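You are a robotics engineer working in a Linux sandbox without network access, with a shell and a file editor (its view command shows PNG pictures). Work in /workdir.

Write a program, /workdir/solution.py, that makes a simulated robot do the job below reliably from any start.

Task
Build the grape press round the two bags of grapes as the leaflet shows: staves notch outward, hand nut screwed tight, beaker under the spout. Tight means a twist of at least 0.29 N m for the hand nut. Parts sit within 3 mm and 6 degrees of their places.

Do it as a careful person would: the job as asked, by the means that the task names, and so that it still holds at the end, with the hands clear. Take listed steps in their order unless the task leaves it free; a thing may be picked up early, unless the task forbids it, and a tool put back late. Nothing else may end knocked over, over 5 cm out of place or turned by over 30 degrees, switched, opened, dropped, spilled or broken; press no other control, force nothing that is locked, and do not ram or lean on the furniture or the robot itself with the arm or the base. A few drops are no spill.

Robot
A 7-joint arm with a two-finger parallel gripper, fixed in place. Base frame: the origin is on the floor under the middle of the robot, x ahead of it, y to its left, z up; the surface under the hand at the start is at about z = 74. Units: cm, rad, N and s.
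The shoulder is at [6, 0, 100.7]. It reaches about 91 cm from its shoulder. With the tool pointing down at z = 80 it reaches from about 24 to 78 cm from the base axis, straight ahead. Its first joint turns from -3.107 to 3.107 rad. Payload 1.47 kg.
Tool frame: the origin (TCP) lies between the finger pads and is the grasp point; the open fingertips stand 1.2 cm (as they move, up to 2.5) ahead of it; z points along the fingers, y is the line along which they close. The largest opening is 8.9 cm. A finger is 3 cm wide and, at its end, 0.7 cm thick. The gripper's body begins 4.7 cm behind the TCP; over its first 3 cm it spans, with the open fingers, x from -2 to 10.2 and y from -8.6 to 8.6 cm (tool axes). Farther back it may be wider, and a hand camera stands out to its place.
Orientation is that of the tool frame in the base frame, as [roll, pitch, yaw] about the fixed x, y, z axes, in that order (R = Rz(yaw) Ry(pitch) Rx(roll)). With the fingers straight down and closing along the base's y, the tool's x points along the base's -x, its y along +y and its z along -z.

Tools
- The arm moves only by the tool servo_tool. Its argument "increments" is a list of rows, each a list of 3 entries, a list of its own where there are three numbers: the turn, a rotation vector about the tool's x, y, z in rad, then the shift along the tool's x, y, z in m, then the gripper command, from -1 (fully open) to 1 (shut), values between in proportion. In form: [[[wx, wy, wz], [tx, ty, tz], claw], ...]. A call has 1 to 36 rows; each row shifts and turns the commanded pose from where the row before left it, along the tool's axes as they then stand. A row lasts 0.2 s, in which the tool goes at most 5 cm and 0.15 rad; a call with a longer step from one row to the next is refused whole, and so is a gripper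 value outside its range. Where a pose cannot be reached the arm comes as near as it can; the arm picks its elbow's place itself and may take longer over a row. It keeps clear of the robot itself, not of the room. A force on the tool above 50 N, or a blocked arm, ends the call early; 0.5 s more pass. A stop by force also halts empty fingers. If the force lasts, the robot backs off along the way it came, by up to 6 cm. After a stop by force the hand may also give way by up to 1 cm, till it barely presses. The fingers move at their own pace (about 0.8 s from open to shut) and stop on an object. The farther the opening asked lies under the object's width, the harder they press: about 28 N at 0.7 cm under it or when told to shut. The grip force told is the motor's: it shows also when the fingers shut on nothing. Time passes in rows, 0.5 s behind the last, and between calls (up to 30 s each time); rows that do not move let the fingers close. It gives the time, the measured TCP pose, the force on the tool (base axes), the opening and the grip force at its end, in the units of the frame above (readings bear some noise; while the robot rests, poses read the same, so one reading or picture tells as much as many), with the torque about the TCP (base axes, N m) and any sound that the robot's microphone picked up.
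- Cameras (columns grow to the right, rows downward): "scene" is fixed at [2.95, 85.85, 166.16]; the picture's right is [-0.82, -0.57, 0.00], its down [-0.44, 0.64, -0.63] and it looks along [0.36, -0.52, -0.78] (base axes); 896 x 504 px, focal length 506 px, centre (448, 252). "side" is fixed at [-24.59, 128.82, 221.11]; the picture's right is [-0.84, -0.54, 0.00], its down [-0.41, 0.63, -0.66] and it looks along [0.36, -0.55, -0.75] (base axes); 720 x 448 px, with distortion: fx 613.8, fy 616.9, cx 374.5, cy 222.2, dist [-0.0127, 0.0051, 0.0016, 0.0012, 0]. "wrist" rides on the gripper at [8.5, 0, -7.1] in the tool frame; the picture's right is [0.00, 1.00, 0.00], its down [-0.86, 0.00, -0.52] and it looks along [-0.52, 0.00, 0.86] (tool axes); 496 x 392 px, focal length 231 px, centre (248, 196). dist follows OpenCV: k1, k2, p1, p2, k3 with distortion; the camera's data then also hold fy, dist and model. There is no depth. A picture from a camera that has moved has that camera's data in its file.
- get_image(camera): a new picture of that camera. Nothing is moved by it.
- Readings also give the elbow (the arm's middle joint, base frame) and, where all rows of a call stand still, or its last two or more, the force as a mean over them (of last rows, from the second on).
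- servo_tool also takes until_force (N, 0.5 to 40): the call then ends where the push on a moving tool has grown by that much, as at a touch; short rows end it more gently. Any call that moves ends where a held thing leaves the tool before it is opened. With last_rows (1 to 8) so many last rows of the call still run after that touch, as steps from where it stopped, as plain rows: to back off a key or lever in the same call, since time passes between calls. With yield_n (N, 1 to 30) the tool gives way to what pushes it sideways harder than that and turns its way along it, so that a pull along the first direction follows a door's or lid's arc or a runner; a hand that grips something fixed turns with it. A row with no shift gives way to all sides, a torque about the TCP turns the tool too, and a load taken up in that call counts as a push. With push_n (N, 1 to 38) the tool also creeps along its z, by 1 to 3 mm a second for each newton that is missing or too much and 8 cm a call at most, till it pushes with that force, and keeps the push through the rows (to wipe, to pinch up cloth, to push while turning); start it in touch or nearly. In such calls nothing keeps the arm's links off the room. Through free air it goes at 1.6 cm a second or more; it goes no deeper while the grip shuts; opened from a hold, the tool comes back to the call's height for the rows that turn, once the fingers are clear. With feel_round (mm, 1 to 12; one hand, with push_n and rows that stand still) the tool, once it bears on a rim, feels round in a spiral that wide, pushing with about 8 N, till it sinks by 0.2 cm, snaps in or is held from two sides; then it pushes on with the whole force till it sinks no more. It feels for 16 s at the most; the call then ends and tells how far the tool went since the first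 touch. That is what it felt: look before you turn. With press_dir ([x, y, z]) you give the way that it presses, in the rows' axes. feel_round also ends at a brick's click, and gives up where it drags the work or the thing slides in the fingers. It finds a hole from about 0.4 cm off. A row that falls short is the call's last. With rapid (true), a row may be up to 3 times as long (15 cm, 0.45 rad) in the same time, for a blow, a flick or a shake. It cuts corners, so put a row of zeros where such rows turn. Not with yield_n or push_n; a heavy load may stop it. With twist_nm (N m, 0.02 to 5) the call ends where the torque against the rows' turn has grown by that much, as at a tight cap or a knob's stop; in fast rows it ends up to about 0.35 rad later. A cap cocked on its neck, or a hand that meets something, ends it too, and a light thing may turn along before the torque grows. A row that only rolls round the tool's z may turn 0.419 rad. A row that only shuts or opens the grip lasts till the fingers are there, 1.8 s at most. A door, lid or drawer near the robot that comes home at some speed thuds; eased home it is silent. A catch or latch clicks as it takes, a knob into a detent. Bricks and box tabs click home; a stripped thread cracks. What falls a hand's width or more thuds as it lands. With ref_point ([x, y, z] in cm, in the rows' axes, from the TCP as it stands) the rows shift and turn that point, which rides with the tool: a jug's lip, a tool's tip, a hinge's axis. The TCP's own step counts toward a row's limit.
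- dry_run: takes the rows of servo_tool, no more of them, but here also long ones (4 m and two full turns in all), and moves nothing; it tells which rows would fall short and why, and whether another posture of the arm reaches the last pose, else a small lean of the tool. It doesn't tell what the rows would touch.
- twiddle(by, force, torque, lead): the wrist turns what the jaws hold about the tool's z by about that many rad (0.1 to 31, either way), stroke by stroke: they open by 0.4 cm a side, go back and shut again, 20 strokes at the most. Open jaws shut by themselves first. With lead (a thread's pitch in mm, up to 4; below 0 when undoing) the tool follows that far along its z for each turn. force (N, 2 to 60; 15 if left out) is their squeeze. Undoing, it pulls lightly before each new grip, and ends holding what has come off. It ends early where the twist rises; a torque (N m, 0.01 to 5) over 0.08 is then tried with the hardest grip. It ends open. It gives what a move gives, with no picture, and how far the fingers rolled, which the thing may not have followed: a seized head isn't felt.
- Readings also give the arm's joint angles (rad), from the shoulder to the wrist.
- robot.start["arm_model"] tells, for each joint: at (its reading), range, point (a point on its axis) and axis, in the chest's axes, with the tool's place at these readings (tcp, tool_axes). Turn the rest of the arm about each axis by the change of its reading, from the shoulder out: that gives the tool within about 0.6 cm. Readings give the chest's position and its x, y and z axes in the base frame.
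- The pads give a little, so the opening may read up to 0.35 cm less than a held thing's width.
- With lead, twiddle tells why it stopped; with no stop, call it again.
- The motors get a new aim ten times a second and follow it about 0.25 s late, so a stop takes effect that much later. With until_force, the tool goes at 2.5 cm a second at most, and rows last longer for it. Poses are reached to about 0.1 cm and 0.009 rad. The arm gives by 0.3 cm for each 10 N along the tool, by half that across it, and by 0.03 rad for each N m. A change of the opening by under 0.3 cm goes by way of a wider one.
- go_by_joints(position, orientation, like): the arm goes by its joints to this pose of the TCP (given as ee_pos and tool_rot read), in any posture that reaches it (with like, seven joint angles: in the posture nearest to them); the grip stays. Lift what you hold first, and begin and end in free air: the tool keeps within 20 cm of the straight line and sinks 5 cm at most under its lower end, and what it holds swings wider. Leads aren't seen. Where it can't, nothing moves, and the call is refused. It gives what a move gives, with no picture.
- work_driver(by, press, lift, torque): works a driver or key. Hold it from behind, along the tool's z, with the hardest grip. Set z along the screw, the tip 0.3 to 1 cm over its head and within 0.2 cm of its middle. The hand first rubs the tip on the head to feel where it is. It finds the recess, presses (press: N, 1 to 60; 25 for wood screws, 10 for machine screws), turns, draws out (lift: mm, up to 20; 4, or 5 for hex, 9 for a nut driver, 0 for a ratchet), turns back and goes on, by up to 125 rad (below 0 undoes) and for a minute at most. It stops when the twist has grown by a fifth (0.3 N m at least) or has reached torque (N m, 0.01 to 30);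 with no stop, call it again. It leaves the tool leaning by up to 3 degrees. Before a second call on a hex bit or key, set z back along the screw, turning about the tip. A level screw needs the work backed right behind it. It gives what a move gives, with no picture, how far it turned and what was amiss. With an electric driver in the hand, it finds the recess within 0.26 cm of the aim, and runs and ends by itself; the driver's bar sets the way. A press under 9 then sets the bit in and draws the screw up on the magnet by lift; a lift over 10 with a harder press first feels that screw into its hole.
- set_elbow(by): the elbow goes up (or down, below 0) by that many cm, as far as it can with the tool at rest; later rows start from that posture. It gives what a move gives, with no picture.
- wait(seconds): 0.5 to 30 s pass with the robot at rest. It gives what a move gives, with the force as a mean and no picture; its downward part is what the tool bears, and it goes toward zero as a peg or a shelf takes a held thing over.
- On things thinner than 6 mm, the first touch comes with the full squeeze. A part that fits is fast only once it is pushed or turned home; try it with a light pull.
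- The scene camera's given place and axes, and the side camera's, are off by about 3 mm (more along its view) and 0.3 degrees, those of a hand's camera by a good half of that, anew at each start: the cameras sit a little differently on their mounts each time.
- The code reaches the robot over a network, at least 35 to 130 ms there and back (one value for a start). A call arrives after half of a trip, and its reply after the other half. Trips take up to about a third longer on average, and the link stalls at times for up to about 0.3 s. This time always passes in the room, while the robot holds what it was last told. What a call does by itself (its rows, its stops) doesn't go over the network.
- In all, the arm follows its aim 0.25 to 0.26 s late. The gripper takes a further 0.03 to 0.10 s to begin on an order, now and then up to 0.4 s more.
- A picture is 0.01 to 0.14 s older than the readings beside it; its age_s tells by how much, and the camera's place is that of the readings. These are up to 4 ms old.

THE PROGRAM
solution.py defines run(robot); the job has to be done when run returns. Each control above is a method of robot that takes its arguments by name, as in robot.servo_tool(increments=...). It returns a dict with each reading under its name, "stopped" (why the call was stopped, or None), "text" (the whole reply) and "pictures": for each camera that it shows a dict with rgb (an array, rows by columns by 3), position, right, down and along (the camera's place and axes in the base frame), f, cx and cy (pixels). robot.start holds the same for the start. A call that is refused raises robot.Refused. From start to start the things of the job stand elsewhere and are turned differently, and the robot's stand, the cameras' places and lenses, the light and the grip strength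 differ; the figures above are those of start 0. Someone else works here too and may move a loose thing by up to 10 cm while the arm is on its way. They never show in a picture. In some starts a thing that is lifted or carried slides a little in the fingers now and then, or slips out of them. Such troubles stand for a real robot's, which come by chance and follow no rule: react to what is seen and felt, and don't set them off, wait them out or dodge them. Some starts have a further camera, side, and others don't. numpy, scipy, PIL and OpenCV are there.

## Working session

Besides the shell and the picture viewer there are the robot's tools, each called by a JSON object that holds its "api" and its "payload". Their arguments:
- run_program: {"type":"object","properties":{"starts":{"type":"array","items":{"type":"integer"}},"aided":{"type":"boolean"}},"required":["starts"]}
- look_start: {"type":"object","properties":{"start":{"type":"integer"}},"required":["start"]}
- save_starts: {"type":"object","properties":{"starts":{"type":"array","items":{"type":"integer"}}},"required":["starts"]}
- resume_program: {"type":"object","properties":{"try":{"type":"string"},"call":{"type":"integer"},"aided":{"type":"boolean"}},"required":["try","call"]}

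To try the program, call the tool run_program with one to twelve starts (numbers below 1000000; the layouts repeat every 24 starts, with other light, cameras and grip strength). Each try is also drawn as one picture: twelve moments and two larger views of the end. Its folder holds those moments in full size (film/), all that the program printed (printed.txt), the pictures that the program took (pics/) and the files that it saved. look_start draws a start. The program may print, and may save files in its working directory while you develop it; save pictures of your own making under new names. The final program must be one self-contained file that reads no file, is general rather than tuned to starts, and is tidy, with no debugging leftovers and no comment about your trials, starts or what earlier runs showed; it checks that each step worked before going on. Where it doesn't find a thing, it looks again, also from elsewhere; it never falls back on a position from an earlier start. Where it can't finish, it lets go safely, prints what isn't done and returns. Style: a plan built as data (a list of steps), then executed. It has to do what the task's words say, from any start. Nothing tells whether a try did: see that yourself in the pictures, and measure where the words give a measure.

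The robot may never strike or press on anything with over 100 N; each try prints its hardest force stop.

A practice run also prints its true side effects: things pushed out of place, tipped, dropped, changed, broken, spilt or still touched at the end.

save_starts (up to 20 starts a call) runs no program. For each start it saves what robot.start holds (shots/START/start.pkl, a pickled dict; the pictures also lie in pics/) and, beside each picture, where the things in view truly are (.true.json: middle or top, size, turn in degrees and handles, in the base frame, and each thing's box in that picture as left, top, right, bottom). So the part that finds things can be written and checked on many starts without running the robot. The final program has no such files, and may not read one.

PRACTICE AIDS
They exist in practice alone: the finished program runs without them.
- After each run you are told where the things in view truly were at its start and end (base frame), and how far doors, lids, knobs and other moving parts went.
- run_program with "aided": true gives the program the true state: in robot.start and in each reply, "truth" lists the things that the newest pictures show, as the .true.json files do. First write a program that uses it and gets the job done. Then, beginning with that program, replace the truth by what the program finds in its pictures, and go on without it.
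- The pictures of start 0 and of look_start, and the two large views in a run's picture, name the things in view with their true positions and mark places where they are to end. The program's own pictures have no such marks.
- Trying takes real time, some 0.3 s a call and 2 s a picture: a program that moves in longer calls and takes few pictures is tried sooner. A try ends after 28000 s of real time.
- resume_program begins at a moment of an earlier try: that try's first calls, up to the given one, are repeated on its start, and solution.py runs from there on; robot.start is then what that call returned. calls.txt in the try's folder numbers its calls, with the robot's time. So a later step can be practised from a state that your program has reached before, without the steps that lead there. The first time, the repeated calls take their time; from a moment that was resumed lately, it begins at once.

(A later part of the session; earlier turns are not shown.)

{"api": "run_program", "payload": {"starts": [216,218,219,220,223,224,225,228,230,233,235,236]}}

```text
start 216: the program ran to its end; ended at 1287 s after 720 calls; force stops 0; side effects: none; picture: runs/043_start216/film.png
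truly, at the start (base frame, cm): juice beaker middle [40.4, 12.5, 77.4], turned -86.0 degrees; bag of grapes middle [59.0, 12.5, 78.0], turned -157.0 degrees; half round plate middle [24.6, -11.5, 75.3], turned 124.0 degrees; press block middle [55.1, -12.4, 76.2], turned -10.0 degrees; bag of grapes middle [62.3, -3.2, 76.9], turned -124.0 degrees; half round plate middle [40.4, -6.7, 76.4], turned -56.0 degrees; press block middle [31.9, 23.4, 75.1], turned -165.0 degrees; basket stave middle [32.3, 70.5, 79.7], turned -94.0 degrees; basket stave middle [31.9, 64.3, 79.7], turned -94.0 degrees; basket stave middle [31.5, 58.1, 79.7], turned -94.0 degrees; basket stave middle [31.0, 51.9, 79.7], turned -94.0 degrees; basket stave middle [38.5, 70.1, 79.7], turned -94.0 degrees; basket stave middle [38.1, 63.9, 79.7], turned -94.0 degrees; basket stave middle [37.6, 57.7, 79.7], turned -94.0 degrees; basket stave middle [37.2, 51.5, 79.7], turned -94.0 degrees; basket hoop middle [53.2, 69.5, 75.9], turned 56.0 degrees
truly, at the end (base frame, cm): juice beaker middle [46.5, 21.5, 77.5], turned 178.0 degrees; bag of grapes middle [49.1, 32.8, 84.1], turned -89.0 degrees; half round plate middle [43.8, 32.8, 88.3], turned 90.0 degrees; press block middle [46.5, 34.7, 90.7], turned 180.0 degrees; bag of grapes middle [43.7, 32.8, 84.1], turned 89.0 degrees; half round plate middle [49.4, 32.9, 88.3], turned -90.0 degrees; press block middle [46.5, 31.2, 90.7], turned 180.0 degrees; basket stave middle [42.6, 36.7, 85.8], turned -135.0 degrees; basket stave middle [50.3, 36.7, 85.8], turned 135.0 degrees; basket stave middle [50.3, 29.0, 85.8], turned 45.0 degrees; basket stave middle [42.6, 29.0, 85.8], turned -45.0 degrees; basket stave middle [46.5, 38.3, 85.8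], turned -180.0 degrees; basket stave middle [52.0, 32.8, 85.8], turned 90.0 degrees; basket stave middle [46.5, 27.4, 85.8], turned 0.0 degrees; basket stave middle [41.1, 32.8, 85.8], turned -90.0 degrees; basket hoop middle [46.5, 32.8, 89.2], turned 90.0 degrees
hoop: the part slipped out of the fingers
block 1: the part slipped out of the fingers
block 1: the block has moved
block 1: the block is not where it was
The press is built and the hand nut is tight.

start 218: the program ran to its end; ended at 1206 s after 671 calls; force stops 0; side effects: none; picture: runs/043_start218/film.png
truly, at the start (base frame, cm): juice beaker middle [54.3, -3.6, 76.3], turned 76.0 degrees; bag of grapes middle [59.1, 30.1, 78.0], turned 52.0 degrees; half round plate middle [46.1, 54.3, 75.3], turned 148.0 degrees; press block middle [29.9, 30.6, 75.1], turned -48.0 degrees; bag of grapes middle [55.0, 15.1, 78.0], turned -5.0 degrees; half round plate middle [76.0, 25.3, 75.3], turned 135.0 degrees; press block middle [43.8, 25.8, 76.2], turned -25.0 degrees; basket stave middle [-1.9, 62.6, 79.7], turned -44.0 degrees; basket stave middle [2.6, 58.3, 79.7], turned -44.0 degrees; basket stave middle [7.1, 54.0, 79.7], turned -44.0 degrees; basket stave middle [11.5, 49.7, 79.7], turned -44.0 degrees; basket stave middle [2.5, 67.1, 79.7], turned -44.0 degrees; basket stave middle [6.9, 62.8, 79.7], turned -44.0 degrees; basket stave middle [11.4, 58.5, 79.7], turned -44.0 degrees; basket stave middle [15.8, 54.2, 79.7], turned -44.0 degrees; basket hoop middle [19.1, 75.4, 75.9], turned 127.0 degrees
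truly, at the end (base frame, cm): juice beaker middle [42.5, 37.4, 77.5], turned -3.0 degrees; bag of grapes middle [36.4, 47.4, 84.1], turned -47.0 degrees; half round plate middle [36.5, 47.4, 88.3], turned -45.0 degrees; press block middle [35.8, 44.3, 90.7], turned 45.0 degrees; bag of grapes middle [32.6, 43.6, 84.1], turned 136.0 degrees; half round plate middle [32.5, 43.6, 88.3], turned 135.0 degrees; press block middle [33.1, 46.8, 90.7], turned 45.0 degrees; basket stave middle [29.0, 45.5, 85.8], turned -90.0 degrees; basket stave middle [34.5, 50.9, 85.8], turned -180.0 degrees; basket stave middle [39.9, 45.5, 85.8], turned 90.0 degrees; basket stave middle [34.4, 40.0, 85.8], turned 0.0 degrees; basket stave middle [30.6, 49.3, 85.8], turned -135.0 degrees; basket stave middle [38.3, 49.3, 85.8], turned 135.0 degrees; basket stave middle [38.3, 41.6, 85.8], turned 45.0 degrees; basket stave middle [30.6, 41.6, 85.8], turned -45.0 degrees; basket hoop middle [34.4, 45.5, 89.2], turned 135.0 degrees
beaker under the spout: the beaker has moved
beaker under the spout: the beaker is not where it was
beaker under the spout: there is no free way
The press is built and the hand nut is tight.

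start 219: the program ran to its end; ended at 1183 s after 667 calls; force stops 0; side effects: none; picture: runs/043_start219/film.png
truly, at the start (base frame, cm): juice beaker middle [41.1, -21.5, 77.4], turned 170.0 degrees; bag of grapes middle [64.0, -0.5, 78.0], turned 31.0 degrees; half round plate middle [57.0, -25.5, 75.3], turned -168.0 degrees; press block middle [37.4, 9.0, 75.1], turned 162.0 degrees; bag of grapes middle [68.5, -13.6, 78.0], turned -70.0 degrees; half round plate middle [58.9, -15.4, 76.4], turned -90.0 degrees; press block middle [72.2, 10.7, 75.1], turned -98.0 degrees; basket stave middle [40.4, 59.6, 79.7], turned -91.0 degrees; basket stave middle [40.2, 53.4, 79.7], turned -91.0 degrees; basket stave middle [40.1, 47.2, 79.7], turned -91.0 degrees; basket stave middle [40.0, 41.0, 79.7], turned -91.0 degrees; basket stave middle [46.6, 59.5, 79.7], turned -91.0 degrees; basket stave middle [46.4, 53.3, 79.7], turned -91.0 degrees; basket stave middle [46.3, 47.1, 79.7], turned -91.0 degrees; basket stave middle [46.1, 40.9, 79.7], turned -91.0 degrees; basket hoop middle [62.5, 59.9, 75.8], turned 118.0 degrees
truly, at the end (base frame, cm): juice beaker middle [56.4, 11.5, 77.5], turned 120.0 degrees; bag of grapes middle [59.2, 22.8, 84.1], turned -89.0 degrees; half round plate middle [53.8, 22.8, 88.3], turned 90.0 degrees; press block middle [56.5, 24.7, 90.7], turned -180.0 degrees; bag of grapes middle [53.8, 22.8, 84.1], turned 89.0 degrees; half round plate middle [59.3, 22.8, 88.3], turned -90.0 degrees; press block middle [56.4, 21.1, 90.7], turned 180.0 degrees; basket stave middle [52.7, 26.6, 85.8], turned -135.0 degrees; basket stave middle [60.4, 26.7, 85.8], turned 135.0 degrees; basket stave middle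 [60.3, 19.0, 85.8], turned 45.0 degrees; basket stave middle [52.6, 19.0, 85.8], turned -45.0 degrees; basket stave middle [56.5, 28.3, 85.8], turned -180.0 degrees; basket stave middle [61.9, 22.8, 85.8], turned 90.0 degrees; basket stave middle [56.5, 17.4, 85.8], turned 0.0 degrees; basket stave middle [51.1, 22.8, 85.8], turned -90.0 degrees; basket hoop middle [56.4, 22.9, 89.2], turned 90.0 degrees
The press is built and the hand nut is tight.

start 220: the program ran to its end; ended at 1138 s after 631 calls; force stops 0; side effects: none; picture: runs/043_start220/film.png
truly, at the start (base frame, cm): juice beaker middle [19.4, -46.0, 77.4], turned -78.0 degrees; bag of grapes middle [47.3, -65.0, 76.9], turned -16.0 degrees; half round plate middle [40.5, -43.3, 76.4], turned -55.0 degrees; press block middle [29.7, -29.7, 75.1], turned -141.0 degrees; bag of grapes middle [64.4, -41.3, 76.9], turned 51.0 degrees; half round plate middle [25.1, -54.7, 76.2], turned -60.0 degrees; press block middle [32.4, -47.1, 76.2], turned -6.0 degrees; basket stave middle [76.4, 7.1, 79.7], turned -138.0 degrees; basket stave middle [71.8, 3.0, 79.7], turned -138.0 degrees; basket stave middle [67.2, -1.2, 79.7], turned -138.0 degrees; basket stave middle [62.6, -5.3, 79.7], turned -138.0 degrees; basket stave middle [80.6, 2.5, 79.7], turned -138.0 degrees; basket stave middle [76.0, -1.6, 79.7], turned -138.0 degrees; basket stave middle [71.3, -5.8, 79.7], turned -138.0 degrees; basket stave middle [66.7, -9.9, 79.7], turned -138.0 degrees; basket hoop middle [92.0, -8.1, 75.8], turned -7.0 degrees
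truly, at the end (base frame, cm): juice beaker middle [51.6, -35.5, 77.5], turned -118.0 degrees; bag of grapes middle [57.7, -25.4, 84.1], turned 43.0 degrees; half round plate middle [61.6, -29.4, 88.3], turned -135.0 degrees; press block middle [58.4, -28.5, 90.7], turned -45.0 degrees; bag of grapes middle [61.6, -29.3, 84.1], turned -135.0 degrees; half round plate middle [57.7, -25.5, 88.3], turned 45.0 degrees; press block middle [60.9, -26.0, 90.7], turned 135.0 degrees; basket stave middle [59.6, -21.9, 85.8], turned 180.0 degrees; basket stave middle [65.1, -27.4, 85.8], turned 90.0 degrees; basket stave middle [59.6, -32.8, 85.8], turned 0.0 degrees; basket stave middle [54.2, -27.4, 85.8], turned -90.0 degrees; basket stave middle [63.5, -23.6, 85.8], turned 135.0 degrees; basket stave middle [63.5, -31.2, 85.8], turned 45.0 degrees; basket stave middle [55.8, -31.2, 85.8], turned -45.0 degrees; basket stave middle [55.7, -23.5, 85.8], turned -135.0 degrees; basket hoop middle [59.6, -27.3, 89.2], turned 45.0 degrees
The press is built and the hand nut is tight.

start 223: the program ran to its end; ended at 1112 s after 620 calls; force stops 0; side effects: none; picture: runs/043_start223/film.png
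truly, at the start (base frame, cm): juice beaker middle [23.6, -58.4, 76.8], turned -91.0 degrees; bag of grapes middle [36.8, -33.4, 78.0], turned 31.0 degrees; half round plate middle [55.0, -43.5, 75.3], turned 30.0 degrees; press block middle [30.8, -64.6, 75.1], turned -32.0 degrees; bag of grapes middle [38.1, -43.9, 78.0], turned -141.0 degrees; half round plate middle [11.3, -50.5, 75.3], turned -179.0 degrees; press block middle [38.4, -59.1, 76.2], turned 65.0 degrees; basket stave middle [71.7, 9.7, 79.7], turned -136.0 degrees; basket stave middle [67.3, 5.4, 79.7], turned -136.0 degrees; basket stave middle [62.8, 1.1, 79.7], turned -136.0 degrees; basket stave middle [58.3, -3.2, 79.7], turned -136.0 degrees; basket stave middle [76.0, 5.2, 79.7], turned -136.0 degrees; basket stave middle [71.6, 0.9, 79.7], turned -136.0 degrees; basket stave middle [67.1, -3.4, 79.7], turned -136.0 degrees; basket stave middle [62.6, -7.7, 79.7], turned -136.0 degrees; basket hoop middle [74.4, -16.2, 75.9], turned 143.0 degrees
truly, at the end (base frame, cm): juice beaker middle [48.0, -31.8, 77.5], turned -67.0 degrees; bag of grapes middle [57.9, -25.8, 84.1], turned -135.0 degrees; half round plate middle [58.1, -25.8, 88.3], turned -135.0 degrees; press block middle [57.4, -22.5, 90.7], turned 135.0 degrees; bag of grapes middle [54.1, -22.0, 84.1], turned 44.0 degrees; half round plate middle [54.1, -21.8, 88.3], turned 45.0 degrees; press block middle [54.8, -25.0, 90.7], turned 135.0 degrees; basket stave middle [56.1, -18.4, 85.8], turned 180.0 degrees; basket stave middle [61.5, -23.8, 85.8], turned 90.0 degrees; basket stave middle [56.1, -29.3, 85.8], turned 0.0 degrees; basket stave middle [50.6, -23.8, 85.8], turned -90.0 degrees; basket stave middle [59.9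, -20.0, 85.8], turned 135.0 degrees; basket stave middle [59.9, -27.7, 85.8], turned 45.0 degrees; basket stave middle [52.2, -27.7, 85.8], turned -45.0 degrees; basket stave middle [52.2, -20.0, 85.8], turned -135.0 degrees; basket hoop middle [56.1, -23.8, 89.2], turned -135.0 degrees
The press is built and the hand nut is tight.

start 224: the program ran to its end; ended at 1146 s after 640 calls; force stops 0; side effects: none; picture: runs/043_start224/film.png
truly, at the start (base frame, cm): juice beaker middle [37.4, -23.5, 76.3], turned 125.0 degrees; bag of grapes middle [65.7, 11.4, 76.9], turned 102.0 degrees; half round plate middle [53.9, 2.0, 76.4], turned -90.0 degrees; press block middle [66.6, -11.6, 75.1], turned 92.0 degrees; bag of grapes middle [55.4, -21.1, 76.9], turned 170.0 degrees; half round plate middle [47.2, 1.8, 76.4], turned -93.0 degrees; press block middle [37.3, 14.1, 75.1], turned -167.0 degrees; basket stave middle [37.8, 64.4, 79.7], turned -87.0 degrees; basket stave middle [38.1, 58.2, 79.7], turned -87.0 degrees; basket stave middle [38.5, 52.0, 79.7], turned -87.0 degrees; basket stave middle [38.9, 45.8, 79.7], turned -87.0 degrees; basket stave middle [43.9, 64.7, 79.7], turned -87.0 degrees; basket stave middle [44.3, 58.6, 79.7], turned -87.0 degrees; basket stave middle [44.7, 52.4, 79.7], turned -87.0 degrees; basket stave middle [45.1, 46.2, 79.7], turned -87.0 degrees; basket hoop middle [62.2, 59.9, 75.9], turned -74.0 degrees
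truly, at the end (base frame, cm): juice beaker middle [51.5, 16.3, 77.5], turned 81.0 degrees; bag of grapes middle [54.2, 27.9, 84.1], turned -91.0 degrees; half round plate middle [54.4, 27.8, 88.3], turned -90.0 degrees; press block middle [51.5, 29.7, 90.7], turned -180.0 degrees; bag of grapes middle [48.7, 27.8, 84.1], turned 91.0 degrees; half round plate middle [48.7, 27.9, 88.3], turned 90.0 degrees; press block middle [51.4, 26.1, 90.7], turned 180.0 degrees; basket stave middle [47.7, 31.6, 85.8], turned -135.0 degrees; basket stave middle [55.4, 31.6, 85.8], turned 135.0 degrees; basket stave middle [55.3, 24.0, 85.8], turned 45.0 degrees; basket stave middle [47.7, 24.0, 85.8], turned -45.0 degrees; basket stave middle [51.5, 33.3, 85.8], turned -180.0 degrees; basket stave middle [56.9, 27.8, 85.8], turned 90.0 degrees; basket stave middle [51.5, 22.4, 85.8], turned 0.0 degrees; basket stave middle [46.0, 27.8, 85.8], turned -90.0 degrees; basket hoop middle [51.5, 27.9, 89.2], turned 90.0 degrees
The press is built and the hand nut is tight.

start 225: the program ran to its end; ended at 1228 s after 647 calls; force stops 0; side effects: none; picture: runs/043_start225/film.png
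truly, at the start (base frame, cm): juice beaker middle [33.9, -36.1, 77.4], turned 0.0 degrees; bag of grapes middle [45.1, -27.9, 76.7], turned -39.0 degrees; half round plate middle [25.3, -20.9, 76.4], turned -128.0 degrees; press block middle [26.0, -10.6, 75.1], turned -161.0 degrees; bag of grapes middle [40.3, -49.4, 76.9], turned 136.0 degrees; half round plate middle [22.2, -40.6, 76.4], turned 0.0 degrees; press block middle [44.7, -39.8, 76.0], turned 141.0 degrees; basket stave middle [70.1, 24.1, 79.7], turned -141.0 degrees; basket stave middle [65.3, 20.2, 79.7], turned -141.0 degrees; basket stave middle [60.5, 16.3, 79.7], turned -141.0 degrees; basket stave middle [55.7, 12.4, 79.7], turned -141.0 degrees; basket stave middle [74.0, 19.3, 79.7], turned -141.0 degrees; basket stave middle [69.2, 15.4, 79.7], turned -141.0 degrees; basket stave middle [64.4, 11.5, 79.7], turned -141.0 degrees; basket stave middle [59.6, 7.6, 79.7], turned -141.0 degrees; basket hoop middle [71.1, -2.2, 75.9], turned 37.0 degrees
truly, at the end (base frame, cm): juice beaker middle [44.5, -21.4, 77.5], turned -66.0 degrees; bag of grapes middle [54.5, -15.2, 84.1], turned -137.0 degrees; half round plate middle [54.6, -15.3, 88.3], turned -135.0 degrees; press block middle [53.8, -11.9, 90.7], turned -45.0 degrees; bag of grapes middle [50.7, -11.3, 84.1], turned 46.0 degrees; half round plate middle [50.6, -11.3, 88.3], turned 45.0 degrees; press block middle [51.2, -14.5, 90.7], turned 135.0 degrees; basket stave middle [52.6, -7.8, 85.8], turned -180.0 degrees; basket stave middle [58.0, -13.2, 85.8], turned 90.0 degrees; basket stave middle [52.6, -18.7, 85.8], turned 0.0 degrees; basket stave middle [47.1, -13.2, 85.8], turned -90.0 degrees; basket stave middle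 [56.4, -9.4, 85.8], turned 135.0 degrees; basket stave middle [56.4, -17.1, 85.8], turned 45.0 degrees; basket stave middle [48.7, -17.1, 85.8], turned -45.0 degrees; basket stave middle [48.7, -9.4, 85.8], turned -135.0 degrees; basket hoop middle [52.6, -13.2, 89.2], turned 45.0 degrees
The press is built and the hand nut is tight.

start 228: the program ran to its end; ended at 1155 s after 639 calls; force stops 0; side effects: none; picture: runs/043_start228/film.png
truly, at the start (base frame, cm): juice beaker middle [26.8, -16.4, 76.3], turned -46.0 degrees; bag of grapes middle [59.6, -19.5, 78.0], turned 53.0 degrees; half round plate middle [51.6, 4.0, 76.4], turned 171.0 degrees; press block middle [63.5, -6.8, 75.1], turned 83.0 degrees; bag of grapes middle [33.7, -28.3, 76.9], turned 144.0 degrees; half round plate middle [49.8, -14.6, 76.4], turned -88.0 degrees; press block middle [40.2, -18.0, 76.2], turned -106.0 degrees; basket stave middle [34.5, 62.8, 79.7], turned -107.0 degrees; basket stave middle [32.7, 56.9, 79.7], turned -107.0 degrees; basket stave middle [31.0, 50.9, 79.7], turned -107.0 degrees; basket stave middle [29.2, 45.0, 79.7], turned -107.0 degrees; basket stave middle [40.4, 61.1, 79.7], turned -107.0 degrees; basket stave middle [38.7, 55.1, 79.7], turned -107.0 degrees; basket stave middle [36.9, 49.2, 79.7], turned -107.0 degrees; basket stave middle [35.1, 43.2, 79.7], turned -107.0 degrees; basket hoop middle [56.4, 55.6, 75.9], turned -61.0 degrees
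truly, at the end (base frame, cm): juice beaker middle [46.5, 11.4, 77.5], turned -82.0 degrees; bag of grapes middle [49.2, 22.7, 84.1], turned -90.0 degrees; half round plate middle [49.4, 22.8, 88.3], turned -90.0 degrees; press block middle [46.5, 21.1, 90.7], turned -180.0 degrees; bag of grapes middle [43.8, 22.9, 84.1], turned 89.0 degrees; half round plate middle [43.8, 22.8, 88.3], turned 90.0 degrees; press block middle [46.6, 24.7, 90.7], turned 0.0 degrees; basket stave middle [42.6, 26.7, 85.8], turned -135.0 degrees; basket stave middle [50.4, 26.6, 85.8], turned 135.0 degrees; basket stave middle [50.3, 18.9, 85.8], turned 45.0 degrees; basket stave middle [42.7, 18.9, 85.8], turned -45.0 degrees; basket stave middle [46.5, 28.3, 85.8], turned -180.0 degrees; basket stave middle [52.0, 22.8, 85.8], turned 90.0 degrees; basket stave middle [46.5, 17.4, 85.8], turned 0.0 degrees; basket stave middle [41.0, 22.8, 85.8], turned -90.0 degrees; basket hoop middle [46.5, 22.8, 89.2], turned -90.0 degrees
The press is built and the hand nut is tight.

start 230: the program ran to its end; ended at 1146 s after 658 calls; force stops 0; side effects: none; picture: runs/043_start230/film.png
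truly, at the start (base frame, cm): juice beaker middle [48.6, -4.2, 77.4], turned -84.0 degrees; bag of grapes middle [34.7, -8.5, 78.0], turned 3.0 degrees; half round plate middle [52.7, -16.7, 75.3], turned -43.0 degrees; press block middle [41.8, 11.9, 76.2], turned -114.0 degrees; bag of grapes middle [57.9, 1.5, 78.0], turned 131.0 degrees; half round plate middle [69.4, -2.0, 75.3], turned -70.0 degrees; press block middle [63.6, 20.8, 75.1], turned 87.0 degrees; basket stave middle [38.1, 67.8, 79.7], turned -88.0 degrees; basket stave middle [38.3, 61.6, 79.7], turned -88.0 degrees; basket stave middle [38.4, 55.4, 79.7], turned -88.0 degrees; basket stave middle [38.6, 49.2, 79.7], turned -88.0 degrees; basket stave middle [44.3, 67.9, 79.7], turned -88.0 degrees; basket stave middle [44.5, 61.7, 79.7], turned -88.0 degrees; basket stave middle [44.6, 55.5, 79.7], turned -88.0 degrees; basket stave middle [44.8, 49.4, 79.7], turned -88.0 degrees; basket hoop middle [64.6, 61.7, 75.9], turned 27.0 degrees
truly, at the end (base frame, cm): juice beaker middle [51.6, 21.4, 77.5], turned -154.0 degrees; bag of grapes middle [48.7, 32.9, 84.1], turned 91.0 degrees; half round plate middle [48.8, 32.9, 88.3], turned 90.0 degrees; press block middle [51.5, 34.8, 90.7], turned 0.0 degrees; bag of grapes middle [54.2, 32.8, 84.1], turned -92.0 degrees; half round plate middle [54.3, 32.9, 88.3], turned -90.0 degrees; press block middle [51.5, 31.2, 90.7], turned -180.0 degrees; basket stave middle [47.6, 36.7, 85.8], turned -135.0 degrees; basket stave middle [55.4, 36.7, 85.8], turned 135.0 degrees; basket stave middle [55.3, 29.0, 85.8], turned 45.0 degrees; basket stave middle [47.6, 29.0, 85.8], turned -45.0 degrees; basket stave middle [51.5, 38.3, 85.8], turned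 180.0 degrees; basket stave middle [56.9, 32.8, 85.8], turned 90.0 degrees; basket stave middle [51.5, 27.4, 85.8], turned 0.0 degrees; basket stave middle [46.0, 32.8, 85.8], turned -90.0 degrees; basket hoop middle [51.5, 32.9, 89.2], turned 90.0 degrees
half plate 2: the half plate has moved
half plate 2: the half plate is not where it was
The press is built and the hand nut is tight.

start 233: the program ran to its end; ended at 1272 s after 683 calls; force stops 0; side effects: none; picture: runs/043_start233/film.png
truly, at the start (base frame, cm): juice beaker middle [42.8, -23.7, 77.4], turned -52.0 degrees; bag of grapes middle [67.6, -4.7, 78.0], turned 98.0 degrees; half round plate middle [55.4, -31.4, 75.3], turned -170.0 degrees; press block middle [59.8, -11.7, 76.2], turned 164.0 degrees; bag of grapes middle [56.8, 1.0, 76.7], turned -167.0 degrees; half round plate middle [75.6, -12.6, 75.3], turned -89.0 degrees; press block middle [50.0, -5.9, 76.2], turned 90.0 degrees; basket stave middle [46.2, 58.5, 79.7], turned -102.0 degrees; basket stave middle [44.9, 52.5, 79.7], turned -102.0 degrees; basket stave middle [43.7, 46.4, 79.7], turned -102.0 degrees; basket stave middle [42.4, 40.3, 79.7], turned -102.0 degrees; basket stave middle [52.3, 57.3, 79.7], turned -102.0 degrees; basket stave middle [51.0, 51.2, 79.7], turned -102.0 degrees; basket stave middle [49.7, 45.1, 79.7], turned -102.0 degrees; basket stave middle [48.5, 39.1, 79.7], turned -102.0 degrees; basket hoop middle [64.7, 55.8, 75.9], turned 165.0 degrees
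truly, at the end (base frame, cm): juice beaker middle [56.5, 6.4, 77.5], turned -95.0 degrees; bag of grapes middle [59.2, 17.9, 84.1], turned -90.0 degrees; half round plate middle [53.8, 17.9, 88.3], turned 90.0 degrees; press block middle [56.5, 19.7, 90.7], turned -180.0 degrees; bag of grapes middle [53.8, 17.8, 84.1], turned 92.0 degrees; half round plate middle [59.3, 17.8, 88.3], turned -90.0 degrees; press block middle [56.5, 16.2, 90.7], turned 180.0 degrees; basket stave middle [52.7, 21.7, 85.8], turned -135.0 degrees; basket stave middle [60.3, 21.7, 85.8], turned 135.0 degrees; basket stave middle [60.3, 14.0, 85.8], turned 45.0 degrees; basket stave middle [52.6, 14.0, 85.8], turned -45.0 degrees; basket stave middle [56.5, 23.3, 85.8], turned -180.0 degrees; basket stave middle [61.9, 17.9, 85.8], turned 90.0 degrees; basket stave middle [56.5, 12.4, 85.8], turned 0.0 degrees; basket stave middle [51.0, 17.8, 85.8], turned -90.0 degrees; basket hoop middle [56.5, 17.9, 89.2], turned -90.0 degrees
beaker under the spout: the bag sits askew in the fingers
The press is built and the hand nut is tight.

start 235: the program ran to its end; ended at 1278 s after 704 calls; force stops 0; side effects: none; picture: runs/043_start235/film.png
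truly, at the start (base frame, cm): juice beaker middle [36.0, -14.8, 76.3], turned 150.0 degrees; bag of grapes middle [73.7, -2.5, 76.9], turned -6.0 degrees; half round plate middle [59.7, 4.2, 76.4], turned 171.0 degrees; press block middle [40.9, 11.0, 75.1], turned -175.0 degrees; bag of grapes middle [65.0, -16.6, 78.0], turned -94.0 degrees; half round plate middle [58.4, -11.9, 76.4], turned -87.0 degrees; press block middle [46.6, -21.0, 75.1], turned -170.0 degrees; basket stave middle [40.4, 65.1, 79.7], turned -92.0 degrees; basket stave middle [40.2, 58.9, 79.7], turned -92.0 degrees; basket stave middle [40.0, 52.7, 79.7], turned -92.0 degrees; basket stave middle [39.9, 46.5, 79.7], turned -92.0 degrees; basket stave middle [46.6, 64.9, 79.7], turned -92.0 degrees; basket stave middle [46.4, 58.7, 79.7], turned -92.0 degrees; basket stave middle [46.2, 52.5, 79.7], turned -92.0 degrees; basket stave middle [46.1, 46.3, 79.7], turned -92.0 degrees; basket hoop middle [61.7, 54.7, 75.9], turned -38.0 degrees
truly, at the end (base frame, cm): juice beaker middle [56.5, 16.5, 77.5], turned 103.0 degrees; bag of grapes middle [59.2, 27.8, 84.1], turned -92.0 degrees; half round plate middle [59.3, 27.9, 88.3], turned -90.0 degrees; press block middle [56.5, 26.0, 90.7], turned 180.0 degrees; bag of grapes middle [53.9, 27.9, 84.1], turned 90.0 degrees; half round plate middle [53.8, 27.9, 88.3], turned 90.0 degrees; press block middle [56.6, 29.7, 90.7], turned 0.0 degrees; basket stave middle [52.7, 31.7, 85.8], turned -135.0 degrees; basket stave middle [60.3, 31.7, 85.8], turned 135.0 degrees; basket stave middle [60.4, 24.0, 85.8], turned 45.0 degrees; basket stave middle [52.6, 24.0, 85.8], turned -45.0 degrees; basket stave middle [56.5, 33.3, 85.8],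 turned -180.0 degrees; basket stave middle [61.9, 27.8, 85.8], turned 90.0 degrees; basket stave middle [56.5, 22.4, 85.8], turned 0.0 degrees; basket stave middle [51.0, 27.8, 85.8], turned -90.0 degrees; basket hoop middle [56.5, 27.9, 89.2], turned 90.0 degrees
washer: the fingers missed the washer
The press is built and the hand nut is tight.

start 236: the program ran to its end; ended at 1164 s after 649 calls; force stops 0; side effects: none; picture: runs/043_start236/film.png
truly, at the start (base frame, cm): juice beaker middle [22.6, -53.0, 76.3], turned 135.0 degrees; bag of grapes middle [42.7, -61.6, 76.9], turned 88.0 degrees; half round plate middle [48.4, -41.4, 76.4], turned -67.0 degrees; press block middle [12.7, -41.2, 75.1], turned -21.0 degrees; bag of grapes middle [38.2, -50.0, 78.0], turned 55.0 degrees; half round plate middle [27.0, -42.0, 76.4], turned 38.0 degrees; press block middle [41.1, -32.5, 76.2], turned -29.0 degrees; basket stave middle [73.5, 15.6, 79.7], turned -140.0 degrees; basket stave middle [68.7, 11.6, 79.7], turned -140.0 degrees; basket stave middle [64.0, 7.6, 79.7], turned -140.0 degrees; basket stave middle [59.3, 3.6, 79.7], turned -140.0 degrees; basket stave middle [77.5, 10.8, 79.7], turned -140.0 degrees; basket stave middle [72.7, 6.8, 79.7], turned -140.0 degrees; basket stave middle [68.0, 2.8, 79.7], turned -140.0 degrees; basket stave middle [63.3, -1.2, 79.7], turned -140.0 degrees; basket hoop middle [88.4, -0.9, 75.8], turned 17.0 degrees
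truly, at the end (base frame, cm): juice beaker middle [51.5, -28.3, 77.5], turned 85.0 degrees; bag of grapes middle [57.7, -18.4, 84.1], turned 46.0 degrees; half round plate middle [61.6, -22.4, 88.3], turned -135.0 degrees; press block middle [60.9, -19.0, 90.7], turned 135.0 degrees; bag of grapes middle [61.6, -22.1, 84.1], turned -136.0 degrees; half round plate middle [57.7, -18.4, 88.3], turned 45.0 degrees; press block middle [58.4, -21.6, 90.7], turned 135.0 degrees; basket stave middle [59.6, -14.9, 85.8], turned 180.0 degrees; basket stave middle [65.1, -20.3, 85.8], turned 90.0 degrees; basket stave middle [59.6, -25.8, 85.8], turned 0.0 degrees; basket stave middle [54.2, -20.3, 85.8], turned -90.0 degrees; basket stave middle [63.5, -16.5, 85.8], turned 135.0 degrees; basket stave middle [63.5, -24.2, 85.8], turned 45.0 degrees; basket stave middle [55.8, -24.2, 85.8], turned -45.0 degrees; basket stave middle [55.8, -16.4, 85.8], turned -135.0 degrees; basket hoop middle [59.6, -20.3, 89.2], turned 45.0 degrees
half plate 2: the half plate has moved
half plate 2: the half plate is not where it was
The press is built and the hand nut is tight.
```

```bash
cd /workdir/dev; cat ends.py; head -2 ends041.txt; ls ../runs/043_start216; grep -il "truly" ../runs/043_start216/*.txt; grep -h twiddle ../runs/043_start216/calls.txt | cut -c1-400
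```

```text
import sys, numpy as np
R=dict(K=11.37,G=2.65,P=2.75,B=1.82,S=5.45,H=0)
for line in open(sys.argv[1]):
    s,rest=line.split(' ',1)
    it=[(p.split()[0],np.array(p.split()[1:],float)) for p in rest.split(';')]
    c=np.mean([v[:2] for k,v in it if k=='S'],axis=0)
    worst={}
    for k,v in it:
        d=v[:2]-c
        a=np.round(np.degrees(np.arctan2(d[1],d[0]))/45)*45
        off=np.linalg.norm(d-R[k]*np.array([np.cos(np.radians(a)),np.sin(np.radians(a))]))*10
        if k=='S': ang=abs((v[3]-(a+90)+180)%360-180)
        elif k in 'GP': ang=abs((v[3]-(a-90)+180)%360-180)
        else: ang=abs((v[3]+22.5)%45-22.5)
        w=worst.get(k,(0,0)); worst[k]=(max(w[0],off),max(w[1],ang))
    print(s,' '.join(f'{k} {o:.1f}mm/{a:.0f}deg' for k,(o,a) in worst.items()))
192 K 46.5 21.4 77.5 0; G 49.3 32.8 84.1 -92; P 43.8 32.8 88.3 90; B 46.6 34.7 90.7 180; G 43.8 32.7 84.1 91; P 49.4 32.9 88.3 -91; B 46.5 31.1 90.7 0; S 42.6 36.7 85.8 -135; S 50.3 36.7 85.8 135; S 50.3 29.0 85.8 45; S 42.7 29.0 85.8 -45; S 46.5 38.3 85.8 -180; S 52.0 32.8 85.8 90; S 46.5 27.4 85.8 0; S 41.0 32.8 85.8 -90; H 46.5 32.8 89.2 90
193 K 48.0 -17.8 77.5 0; G 57.9 -11.7 84.1 -136; P 58.1 -11.7 88.3 -135; B 54.8 -11.1 90.7 135; G 54.2 -7.7 84.1 46; P 54.2 -7.7 88.3 45; B 57.4 -8.5 90.7 135; S 56.1 -4.3 85.8 180; S 61.5 -9.7 85.8 90; S 56.0 -15.1 85.8 0; S 50.6 -9.7 85.8 -90; S 59.9 -5.8 85.8 135; S 59.9 -13.5 85.8 45; S 52.2 -13.5 85.8 -45; S 52.2 -5.8 85.8 -135; H 56.1 -9.7 89.2 45
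calls.txt
film
film.png
pics
printed.txt
solution.py
710 1183.5 s twiddle
711 1243.4 s twiddle
712 1277.2 s twiddle
```

```bash
cd /workdir/dev; cat > ends043.txt <<'E'
216 K 46.5 21.5 77.5 0; G 49.1 32.8 84.1 -89; P 43.8 32.8 88.3 90; B 46.5 34.7 90.7 180; G 43.7 32.8 84.1 89; P 49.4 32.9 88.3 -90; B 46.5 31.2 90.7 180; S 42.6 36.7 85.8 -135; S 50.3 36.7 85.8 135; S 50.3 29.0 85.8 45; S 42.6 29.0 85.8 -45; S 46.5 38.3 85.8 -180; S 52.0 32.8 85.8 90; S 46.5 27.4 85.8 0; S 41.1 32.8 85.8 -90; H 46.5 32.8 89.2 90
218 K 42.5 37.4 77.5 0; G 36.4 47.4 84.1 -47; P 36.5 47.4 88.3 -45; B 35.8 44.3 90.7 45; G 32.6 43.6 84.1 136; P 32.5 43.6 88.3 135; B 33.1 46.8 90.7 45; S 29.0 45.5 85.8 -90; S 34.5 50.9 85.8 -180; S 39.9 45.5 85.8 90; S 34.4 40.0 85.8 0; S 30.6 49.3 85.8 -135; S 38.3 49.3 85.8 135; S 38.3 41.6 85.8 45; S 30.6 41.6 85.8 -45; H 34.4 45.5 89.2 135
219 K 56.4 11.5 77.5 0; G 59.2 22.8 84.1 -89; P 53.8 22.8 88.3 90; B 56.5 24.7 90.7 -180; G 53.8 22.8 84.1 89; P 59.3 22.8 88.3 -90; B 56.4 21.1 90.7 180; S 52.7 26.6 85.8 -135; S 60.4 26.7 85.8 135; S 60.3 19.0 85.8 45; S 52.6 19.0 85.8 -45; S 56.5 28.3 85.8 -180; S 61.9 22.8 85.8 90; S 56.5 17.4 85.8 0; S 51.1 22.8 85.8 -90; H 56.4 22.9 89.2 90
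220 K 51.6 -35.5 77.5 0; G 57.7 -25.4 84.1 43; P 61.6 -29.4 88.3 -135; B 58.4 -28.5 90.7 -45; G 61.6 -29.3 84.1 -135; P 57.7 -25.5 88.3 45; B 60.9 -26.0 90.7 135; S 59.6 -21.9 85.8 180; S 65.1 -27.4 85.8 90; S 59.6 -32.8 85.8 0; S 54.2 -27.4 85.8 -90; S 63.5 -23.6 85.8 135; S 63.5 -31.2 85.8 45; S 55.8 -31.2 85.8 -45; S 55.7 -23.5 85.8 -135; H 59.6 -27.3 89.2 45
223 K 48.0 -31.8 77.5 0; G 57.9 -25.8 84.1 -135; P 58.1 -25.8 88.3 -135; B 57.4 -22.5 90.7 135; G 54.1 -22.0 84.1 44; P 54.1 -21.8 88.3 45; B 54.8 -25.0 90.7 135; S 56.1 -18.4 85.8 180; S 61.5 -23.8 85.8 90; S 56.1 -29.3 85.8 0; S 50.6 -23.8 85.8 -90; S 59.9 -20.0 85.8 135; S 59.9 -27.7 85.8 45; S 52.2 -27.7 85.8 -45; S 52.2 -20.0 85.8 -135; H 56.1 -23.8 89.2 -135
224 K 51.5 16.3 77.5 0; G 54.2 27.9 84.1 -91; P 54.4 27.8 88.3 -90; B 51.5 29.7 90.7 -180; G 48.7 27.8 84.1 91; P 48.7 27.9 88.3 90; B 51.4 26.1 90.7 180; S 47.7 31.6 85.8 -135; S 55.4 31.6 85.8 135; S 55.3 24.0 85.8 45; S 47.7 24.0 85.8 -45; S 51.5 33.3 85.8 -180; S 56.9 27.8 85.8 90; S 51.5 22.4 85.8 0; S 46.0 27.8 85.8 -90; H 51.5 27.9 89.2 90
225 K 44.5 -21.4 77.5 0; G 54.5 -15.2 84.1 -137; P 54.6 -15.3 88.3 -135; B 53.8 -11.9 90.7 -45; G 50.7 -11.3 84.1 46; P 50.6 -11.3 88.3 45; B 51.2 -14.5 90.7 135; S 52.6 -7.8 85.8 -180; S 58.0 -13.2 85.8 90; S 52.6 -18.7 85.8 0; S 47.1 -13.2 85.8 -90; S 56.4 -9.4 85.8 135; S 56.4 -17.1 85.8 45; S 48.7 -17.1 85.8 -45; S 48.7 -9.4 85.8 -135; H 52.6 -13.2 89.2 45
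228 K 46.5 11.4 77.5 0; G 49.2 22.7 84.1 -90; P 49.4 22.8 88.3 -90; B 46.5 21.1 90.7 -180; G 43.8 22.9 84.1 89; P 43.8 22.8 88.3 90; B 46.6 24.7 90.7 0; S 42.6 26.7 85.8 -135; S 50.4 26.6 85.8 135; S 50.3 18.9 85.8 45; S 42.7 18.9 85.8 -45; S 46.5 28.3 85.8 -180; S 52.0 22.8 85.8 90; S 46.5 17.4 85.8 0; S 41.0 22.8 85.8 -90; H 46.5 22.8 89.2 -90
230 K 51.6 21.4 77.5 0; G 48.7 32.9 84.1 91; P 48.8 32.9 88.3 90; B 51.5 34.8 90.7 0; G 54.2 32.8 84.1 -92; P 54.3 32.9 88.3 -90; B 51.5 31.2 90.7 -180; S 47.6 36.7 85.8 -135; S 55.4 36.7 85.8 135; S 55.3 29.0 85.8 45; S 47.6 29.0 85.8 -45; S 51.5 38.3 85.8 180; S 56.9 32.8 85.8 90; S 51.5 27.4 85.8 0; S 46.0 32.8 85.8 -90; H 51.5 32.9 89.2 90
233 K 56.5 6.4 77.5 0; G 59.2 17.9 84.1 -90; P 53.8 17.9 88.3 90; B 56.5 19.7 90.7 -180; G 53.8 17.8 84.1 92; P 59.3 17.8 88.3 -90; B 56.5 16.2 90.7 180; S 52.7 21.7 85.8 -135; S 60.3 21.7 85.8 135; S 60.3 14.0 85.8 45; S 52.6 14.0 85.8 -45; S 56.5 23.3 85.8 -180; S 61.9 17.9 85.8 90; S 56.5 12.4 85.8 0; S 51.0 17.8 85.8 -90; H 56.5 17.9 89.2 -90
235 K 56.5 16.5 77.5 0; G 59.2 27.8 84.1 -92; P 59.3 27.9 88.3 -90; B 56.5 26.0 90.7 180; G 53.9 27.9 84.1 90; P 53.8 27.9 88.3 90; B 56.6 29.7 90.7 0; S 52.7 31.7 85.8 -135; S 60.3 31.7 85.8 135; S 60.4 24.0 85.8 45; S 52.6 24.0 85.8 -45; S 56.5 33.3 85.8 -180; S 61.9 27.8 85.8 90; S 56.5 22.4 85.8 0; S 51.0 27.8 85.8 -90; H 56.5 27.9 89.2 90
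236 K 51.5 -28.3 77.5 0; G 57.7 -18.4 84.1 46; P 61.6 -22.4 88.3 -135; B 60.9 -19.0 90.7 135; G 61.6 -22.1 84.1 -136; P 57.7 -18.4 88.3 45; B 58.4 -21.6 90.7 135; S 59.6 -14.9 85.8 180; S 65.1 -20.3 85.8 90; S 59.6 -25.8 85.8 0; S 54.2 -20.3 85.8 -90; S 63.5 -16.5 85.8 135; S 63.5 -24.2 85.8 45; S 55.8 -24.2 85.8 -45; S 55.8 -16.4 85.8 -135; H 59.6 -20.3 89.2 45
E
python ends.py ends043.txt
cat > endpics.py <<'E'
import sys,glob
from PIL import Image,ImageDraw
ds=sorted(glob.glob(f'/workdir/runs/{sys.argv[1]}_*'))
W=Image.new('RGB',(6*280,4*280))
for i,d in enumerate(ds):
    ps=sorted(glob.glob(d+'/pics/*_wrist.png'),key=lambda p:int(p.split('/')[-1].split('_')[0]))
    last=int([l for l in open(d+'/calls.txt') if 'twiddle' in l][-1].split()[0]) if 'twiddle' in open(d+'/calls.txt').read() else 0
    ps=[p for p in ps if int(p.split('/')[-1].split('_')[0])>last][:2] if last else ps[-2:]
    for j,p in enumerate(ps):
        im=Image.open(p).crop((158,50,338,230)).resize((280,280),Image.LANCZOS);ImageDraw.Draw(im).text((3,3),d.split('start')[1],fill=(0,0,255))
        W.paste(im,((i%3*2+j)*280,i//3*280))
W.save('/workdir/v/ends.png')
E
python endpics.py 043
```

```text
216 K 0.3mm/0deg G 1.4mm/1deg P 1.7mm/0deg B 1.8mm/0deg S 0.7mm/0deg H 0.4mm/0deg
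218 K 0.2mm/0deg G 1.0mm/2deg P 1.1mm/0deg B 1.4mm/0deg S 0.5mm/0deg H 0.6mm/0deg
219 K 1.1mm/0deg G 0.6mm/1deg P 0.6mm/0deg B 1.4mm/0deg S 1.0mm/0deg H 1.2mm/0deg
220 K 0.9mm/0deg G 1.1mm/2deg P 0.9mm/0deg B 1.7mm/0deg S 0.8mm/0deg H 0.8mm/0deg
223 K 0.8mm/0deg G 1.0mm/1deg P 0.9mm/0deg B 1.3mm/0deg S 0.4mm/0deg H 0.5mm/0deg
224 K 1.4mm/0deg G 1.5mm/1deg P 1.5mm/0deg B 1.5mm/0deg S 0.9mm/0deg H 0.9mm/0deg
225 K 1.2mm/0deg G 1.1mm/2deg P 1.5mm/0deg B 0.8mm/0deg S 0.4mm/0deg H 0.5mm/0deg
228 K 0.3mm/0deg G 1.1mm/1deg P 1.5mm/0deg B 1.3mm/0deg S 0.7mm/0deg H 0.0mm/0deg
230 K 1.4mm/0deg G 1.4mm/2deg P 1.0mm/0deg B 1.8mm/0deg S 0.7mm/0deg H 0.7mm/0deg
233 K 0.8mm/0deg G 0.9mm/2deg P 0.9mm/0deg B 1.7mm/0deg S 0.8mm/0deg H 0.6mm/0deg
235 K 0.3mm/0deg G 0.9mm/2deg P 0.9mm/0deg B 1.2mm/0deg S 0.7mm/0deg H 0.6mm/0deg
236 K 1.2mm/0deg G 1.3mm/1deg P 1.3mm/0deg B 0.5mm/0deg S 0.7mm/0deg H 0.5mm/0deg
```

View /workdir/v/ends.png

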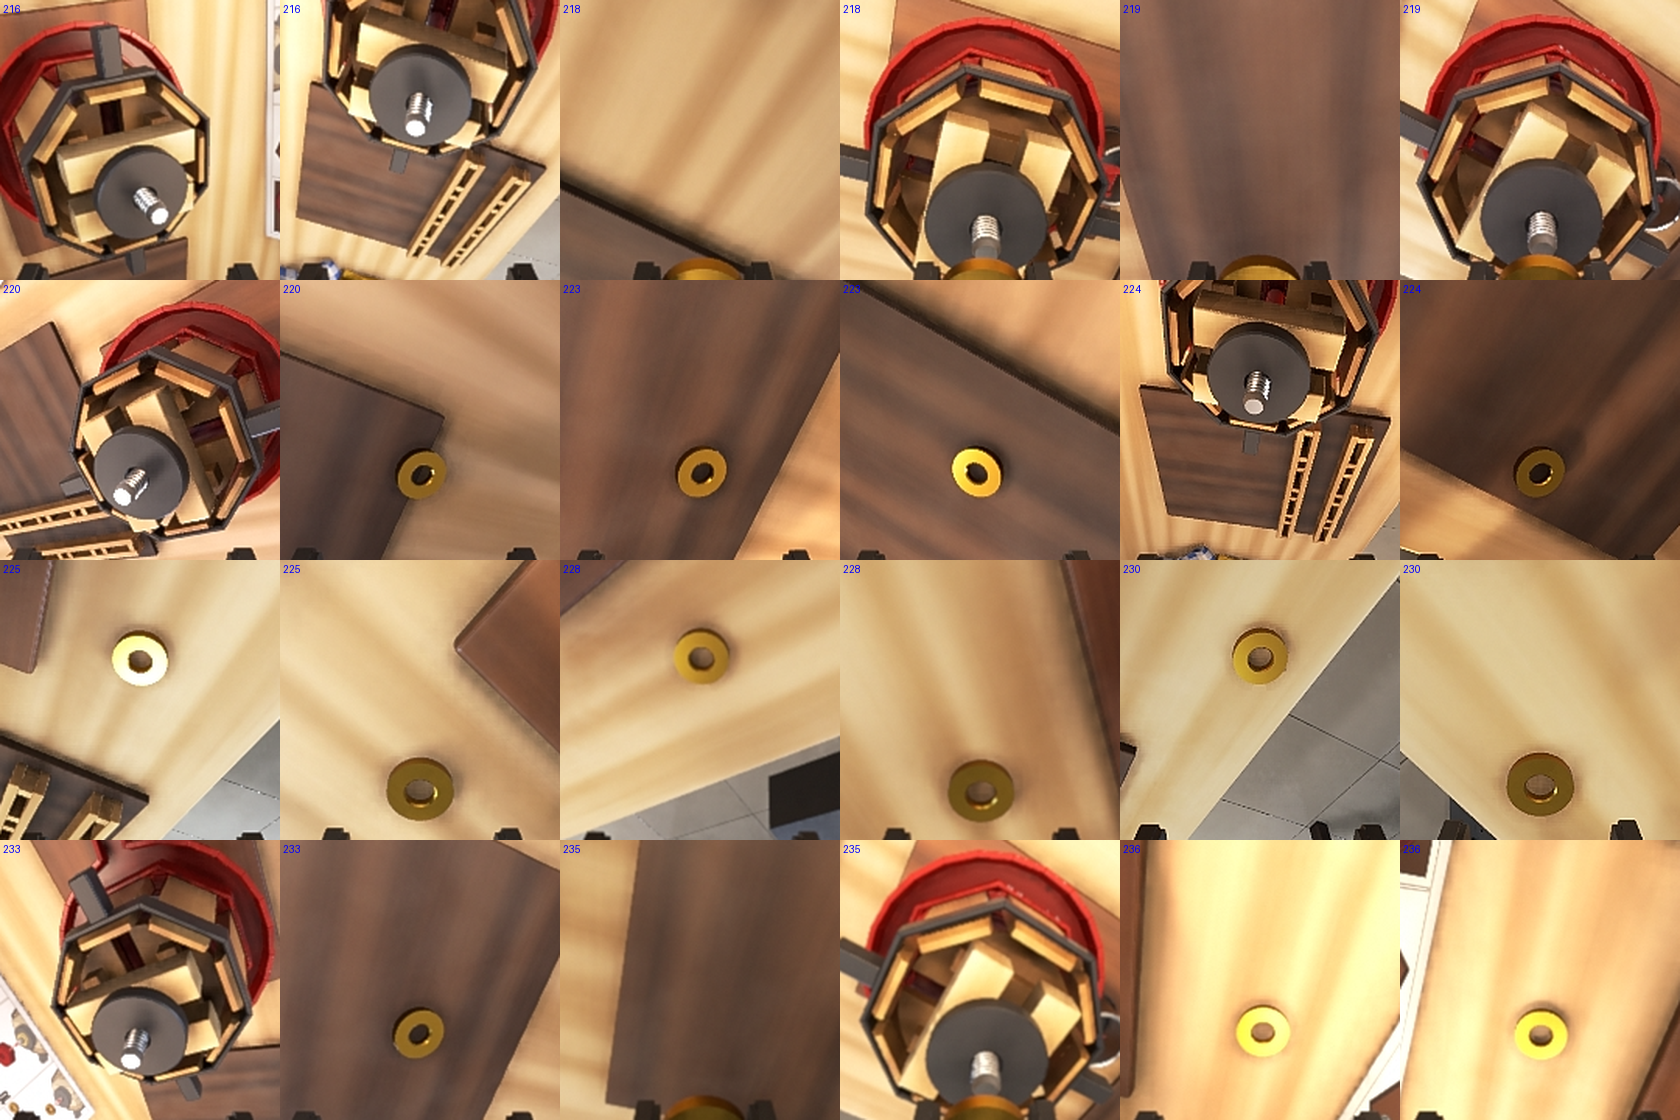

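View /workdir/runs/043_start216/film.png

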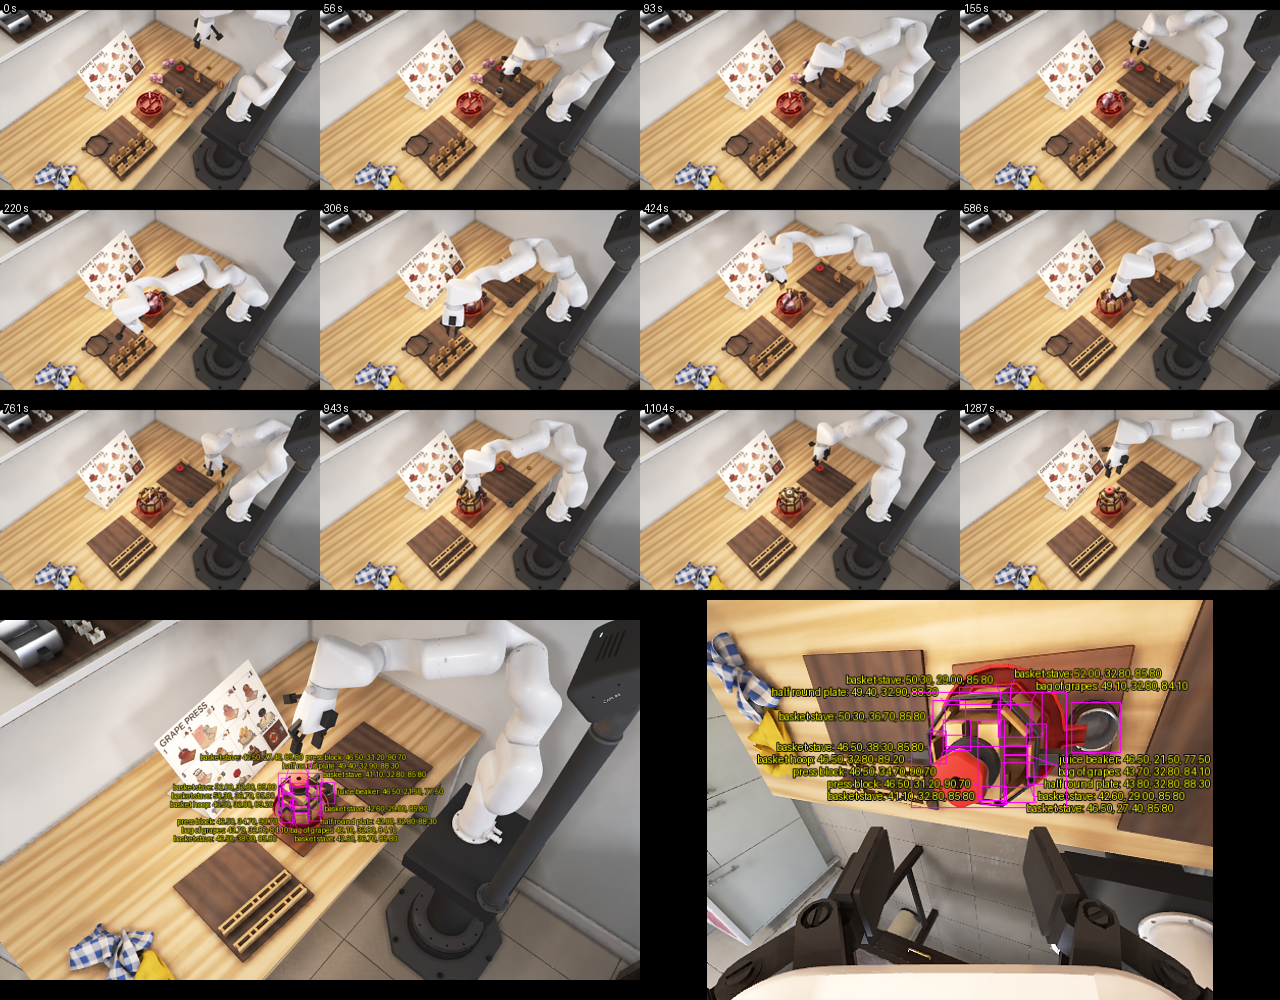

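```bash
cd /workdir/dev; cat > endpics.py <<'E'
import sys,glob
from PIL import Image,ImageDraw
ds=sorted(glob.glob(f'/workdir/runs/{sys.argv[1]}_*'))
W=Image.new('RGB',(6*280,4*280))
for i,d in enumerate(ds):
    ps=sorted(glob.glob(d+'/pics/*_wrist.png'),key=lambda p:int(p.split('/')[-1].split('_')[0]))
    for j,p in enumerate((ps[-9],ps[-1])):
        im=Image.open(p).crop((158,60,338,240)).resize((280,280),Image.LANCZOS);ImageDraw.Draw(im).text((3,3),d.split('start')[1],fill=(0,0,255))
        W.paste(im,((i%3*2+j)*280,i//3*280))
W.save('/workdir/v/ends.png')
E
python endpics.py 043; grep -c twiddle ../runs/043*/calls.txt
```

```text
../runs/043_start216/calls.txt:3
../runs/043_start218/calls.txt:3
../runs/043_start219/calls.txt:3
../runs/043_start220/calls.txt:3
../runs/043_start223/calls.txt:3
../runs/043_start224/calls.txt:3
../runs/043_start225/calls.txt:3
../runs/043_start228/calls.txt:3
../runs/043_start230/calls.txt:3
../runs/043_start233/calls.txt:3
../runs/043_start235/calls.txt:3
../runs/043_start236/calls.txt:3
```

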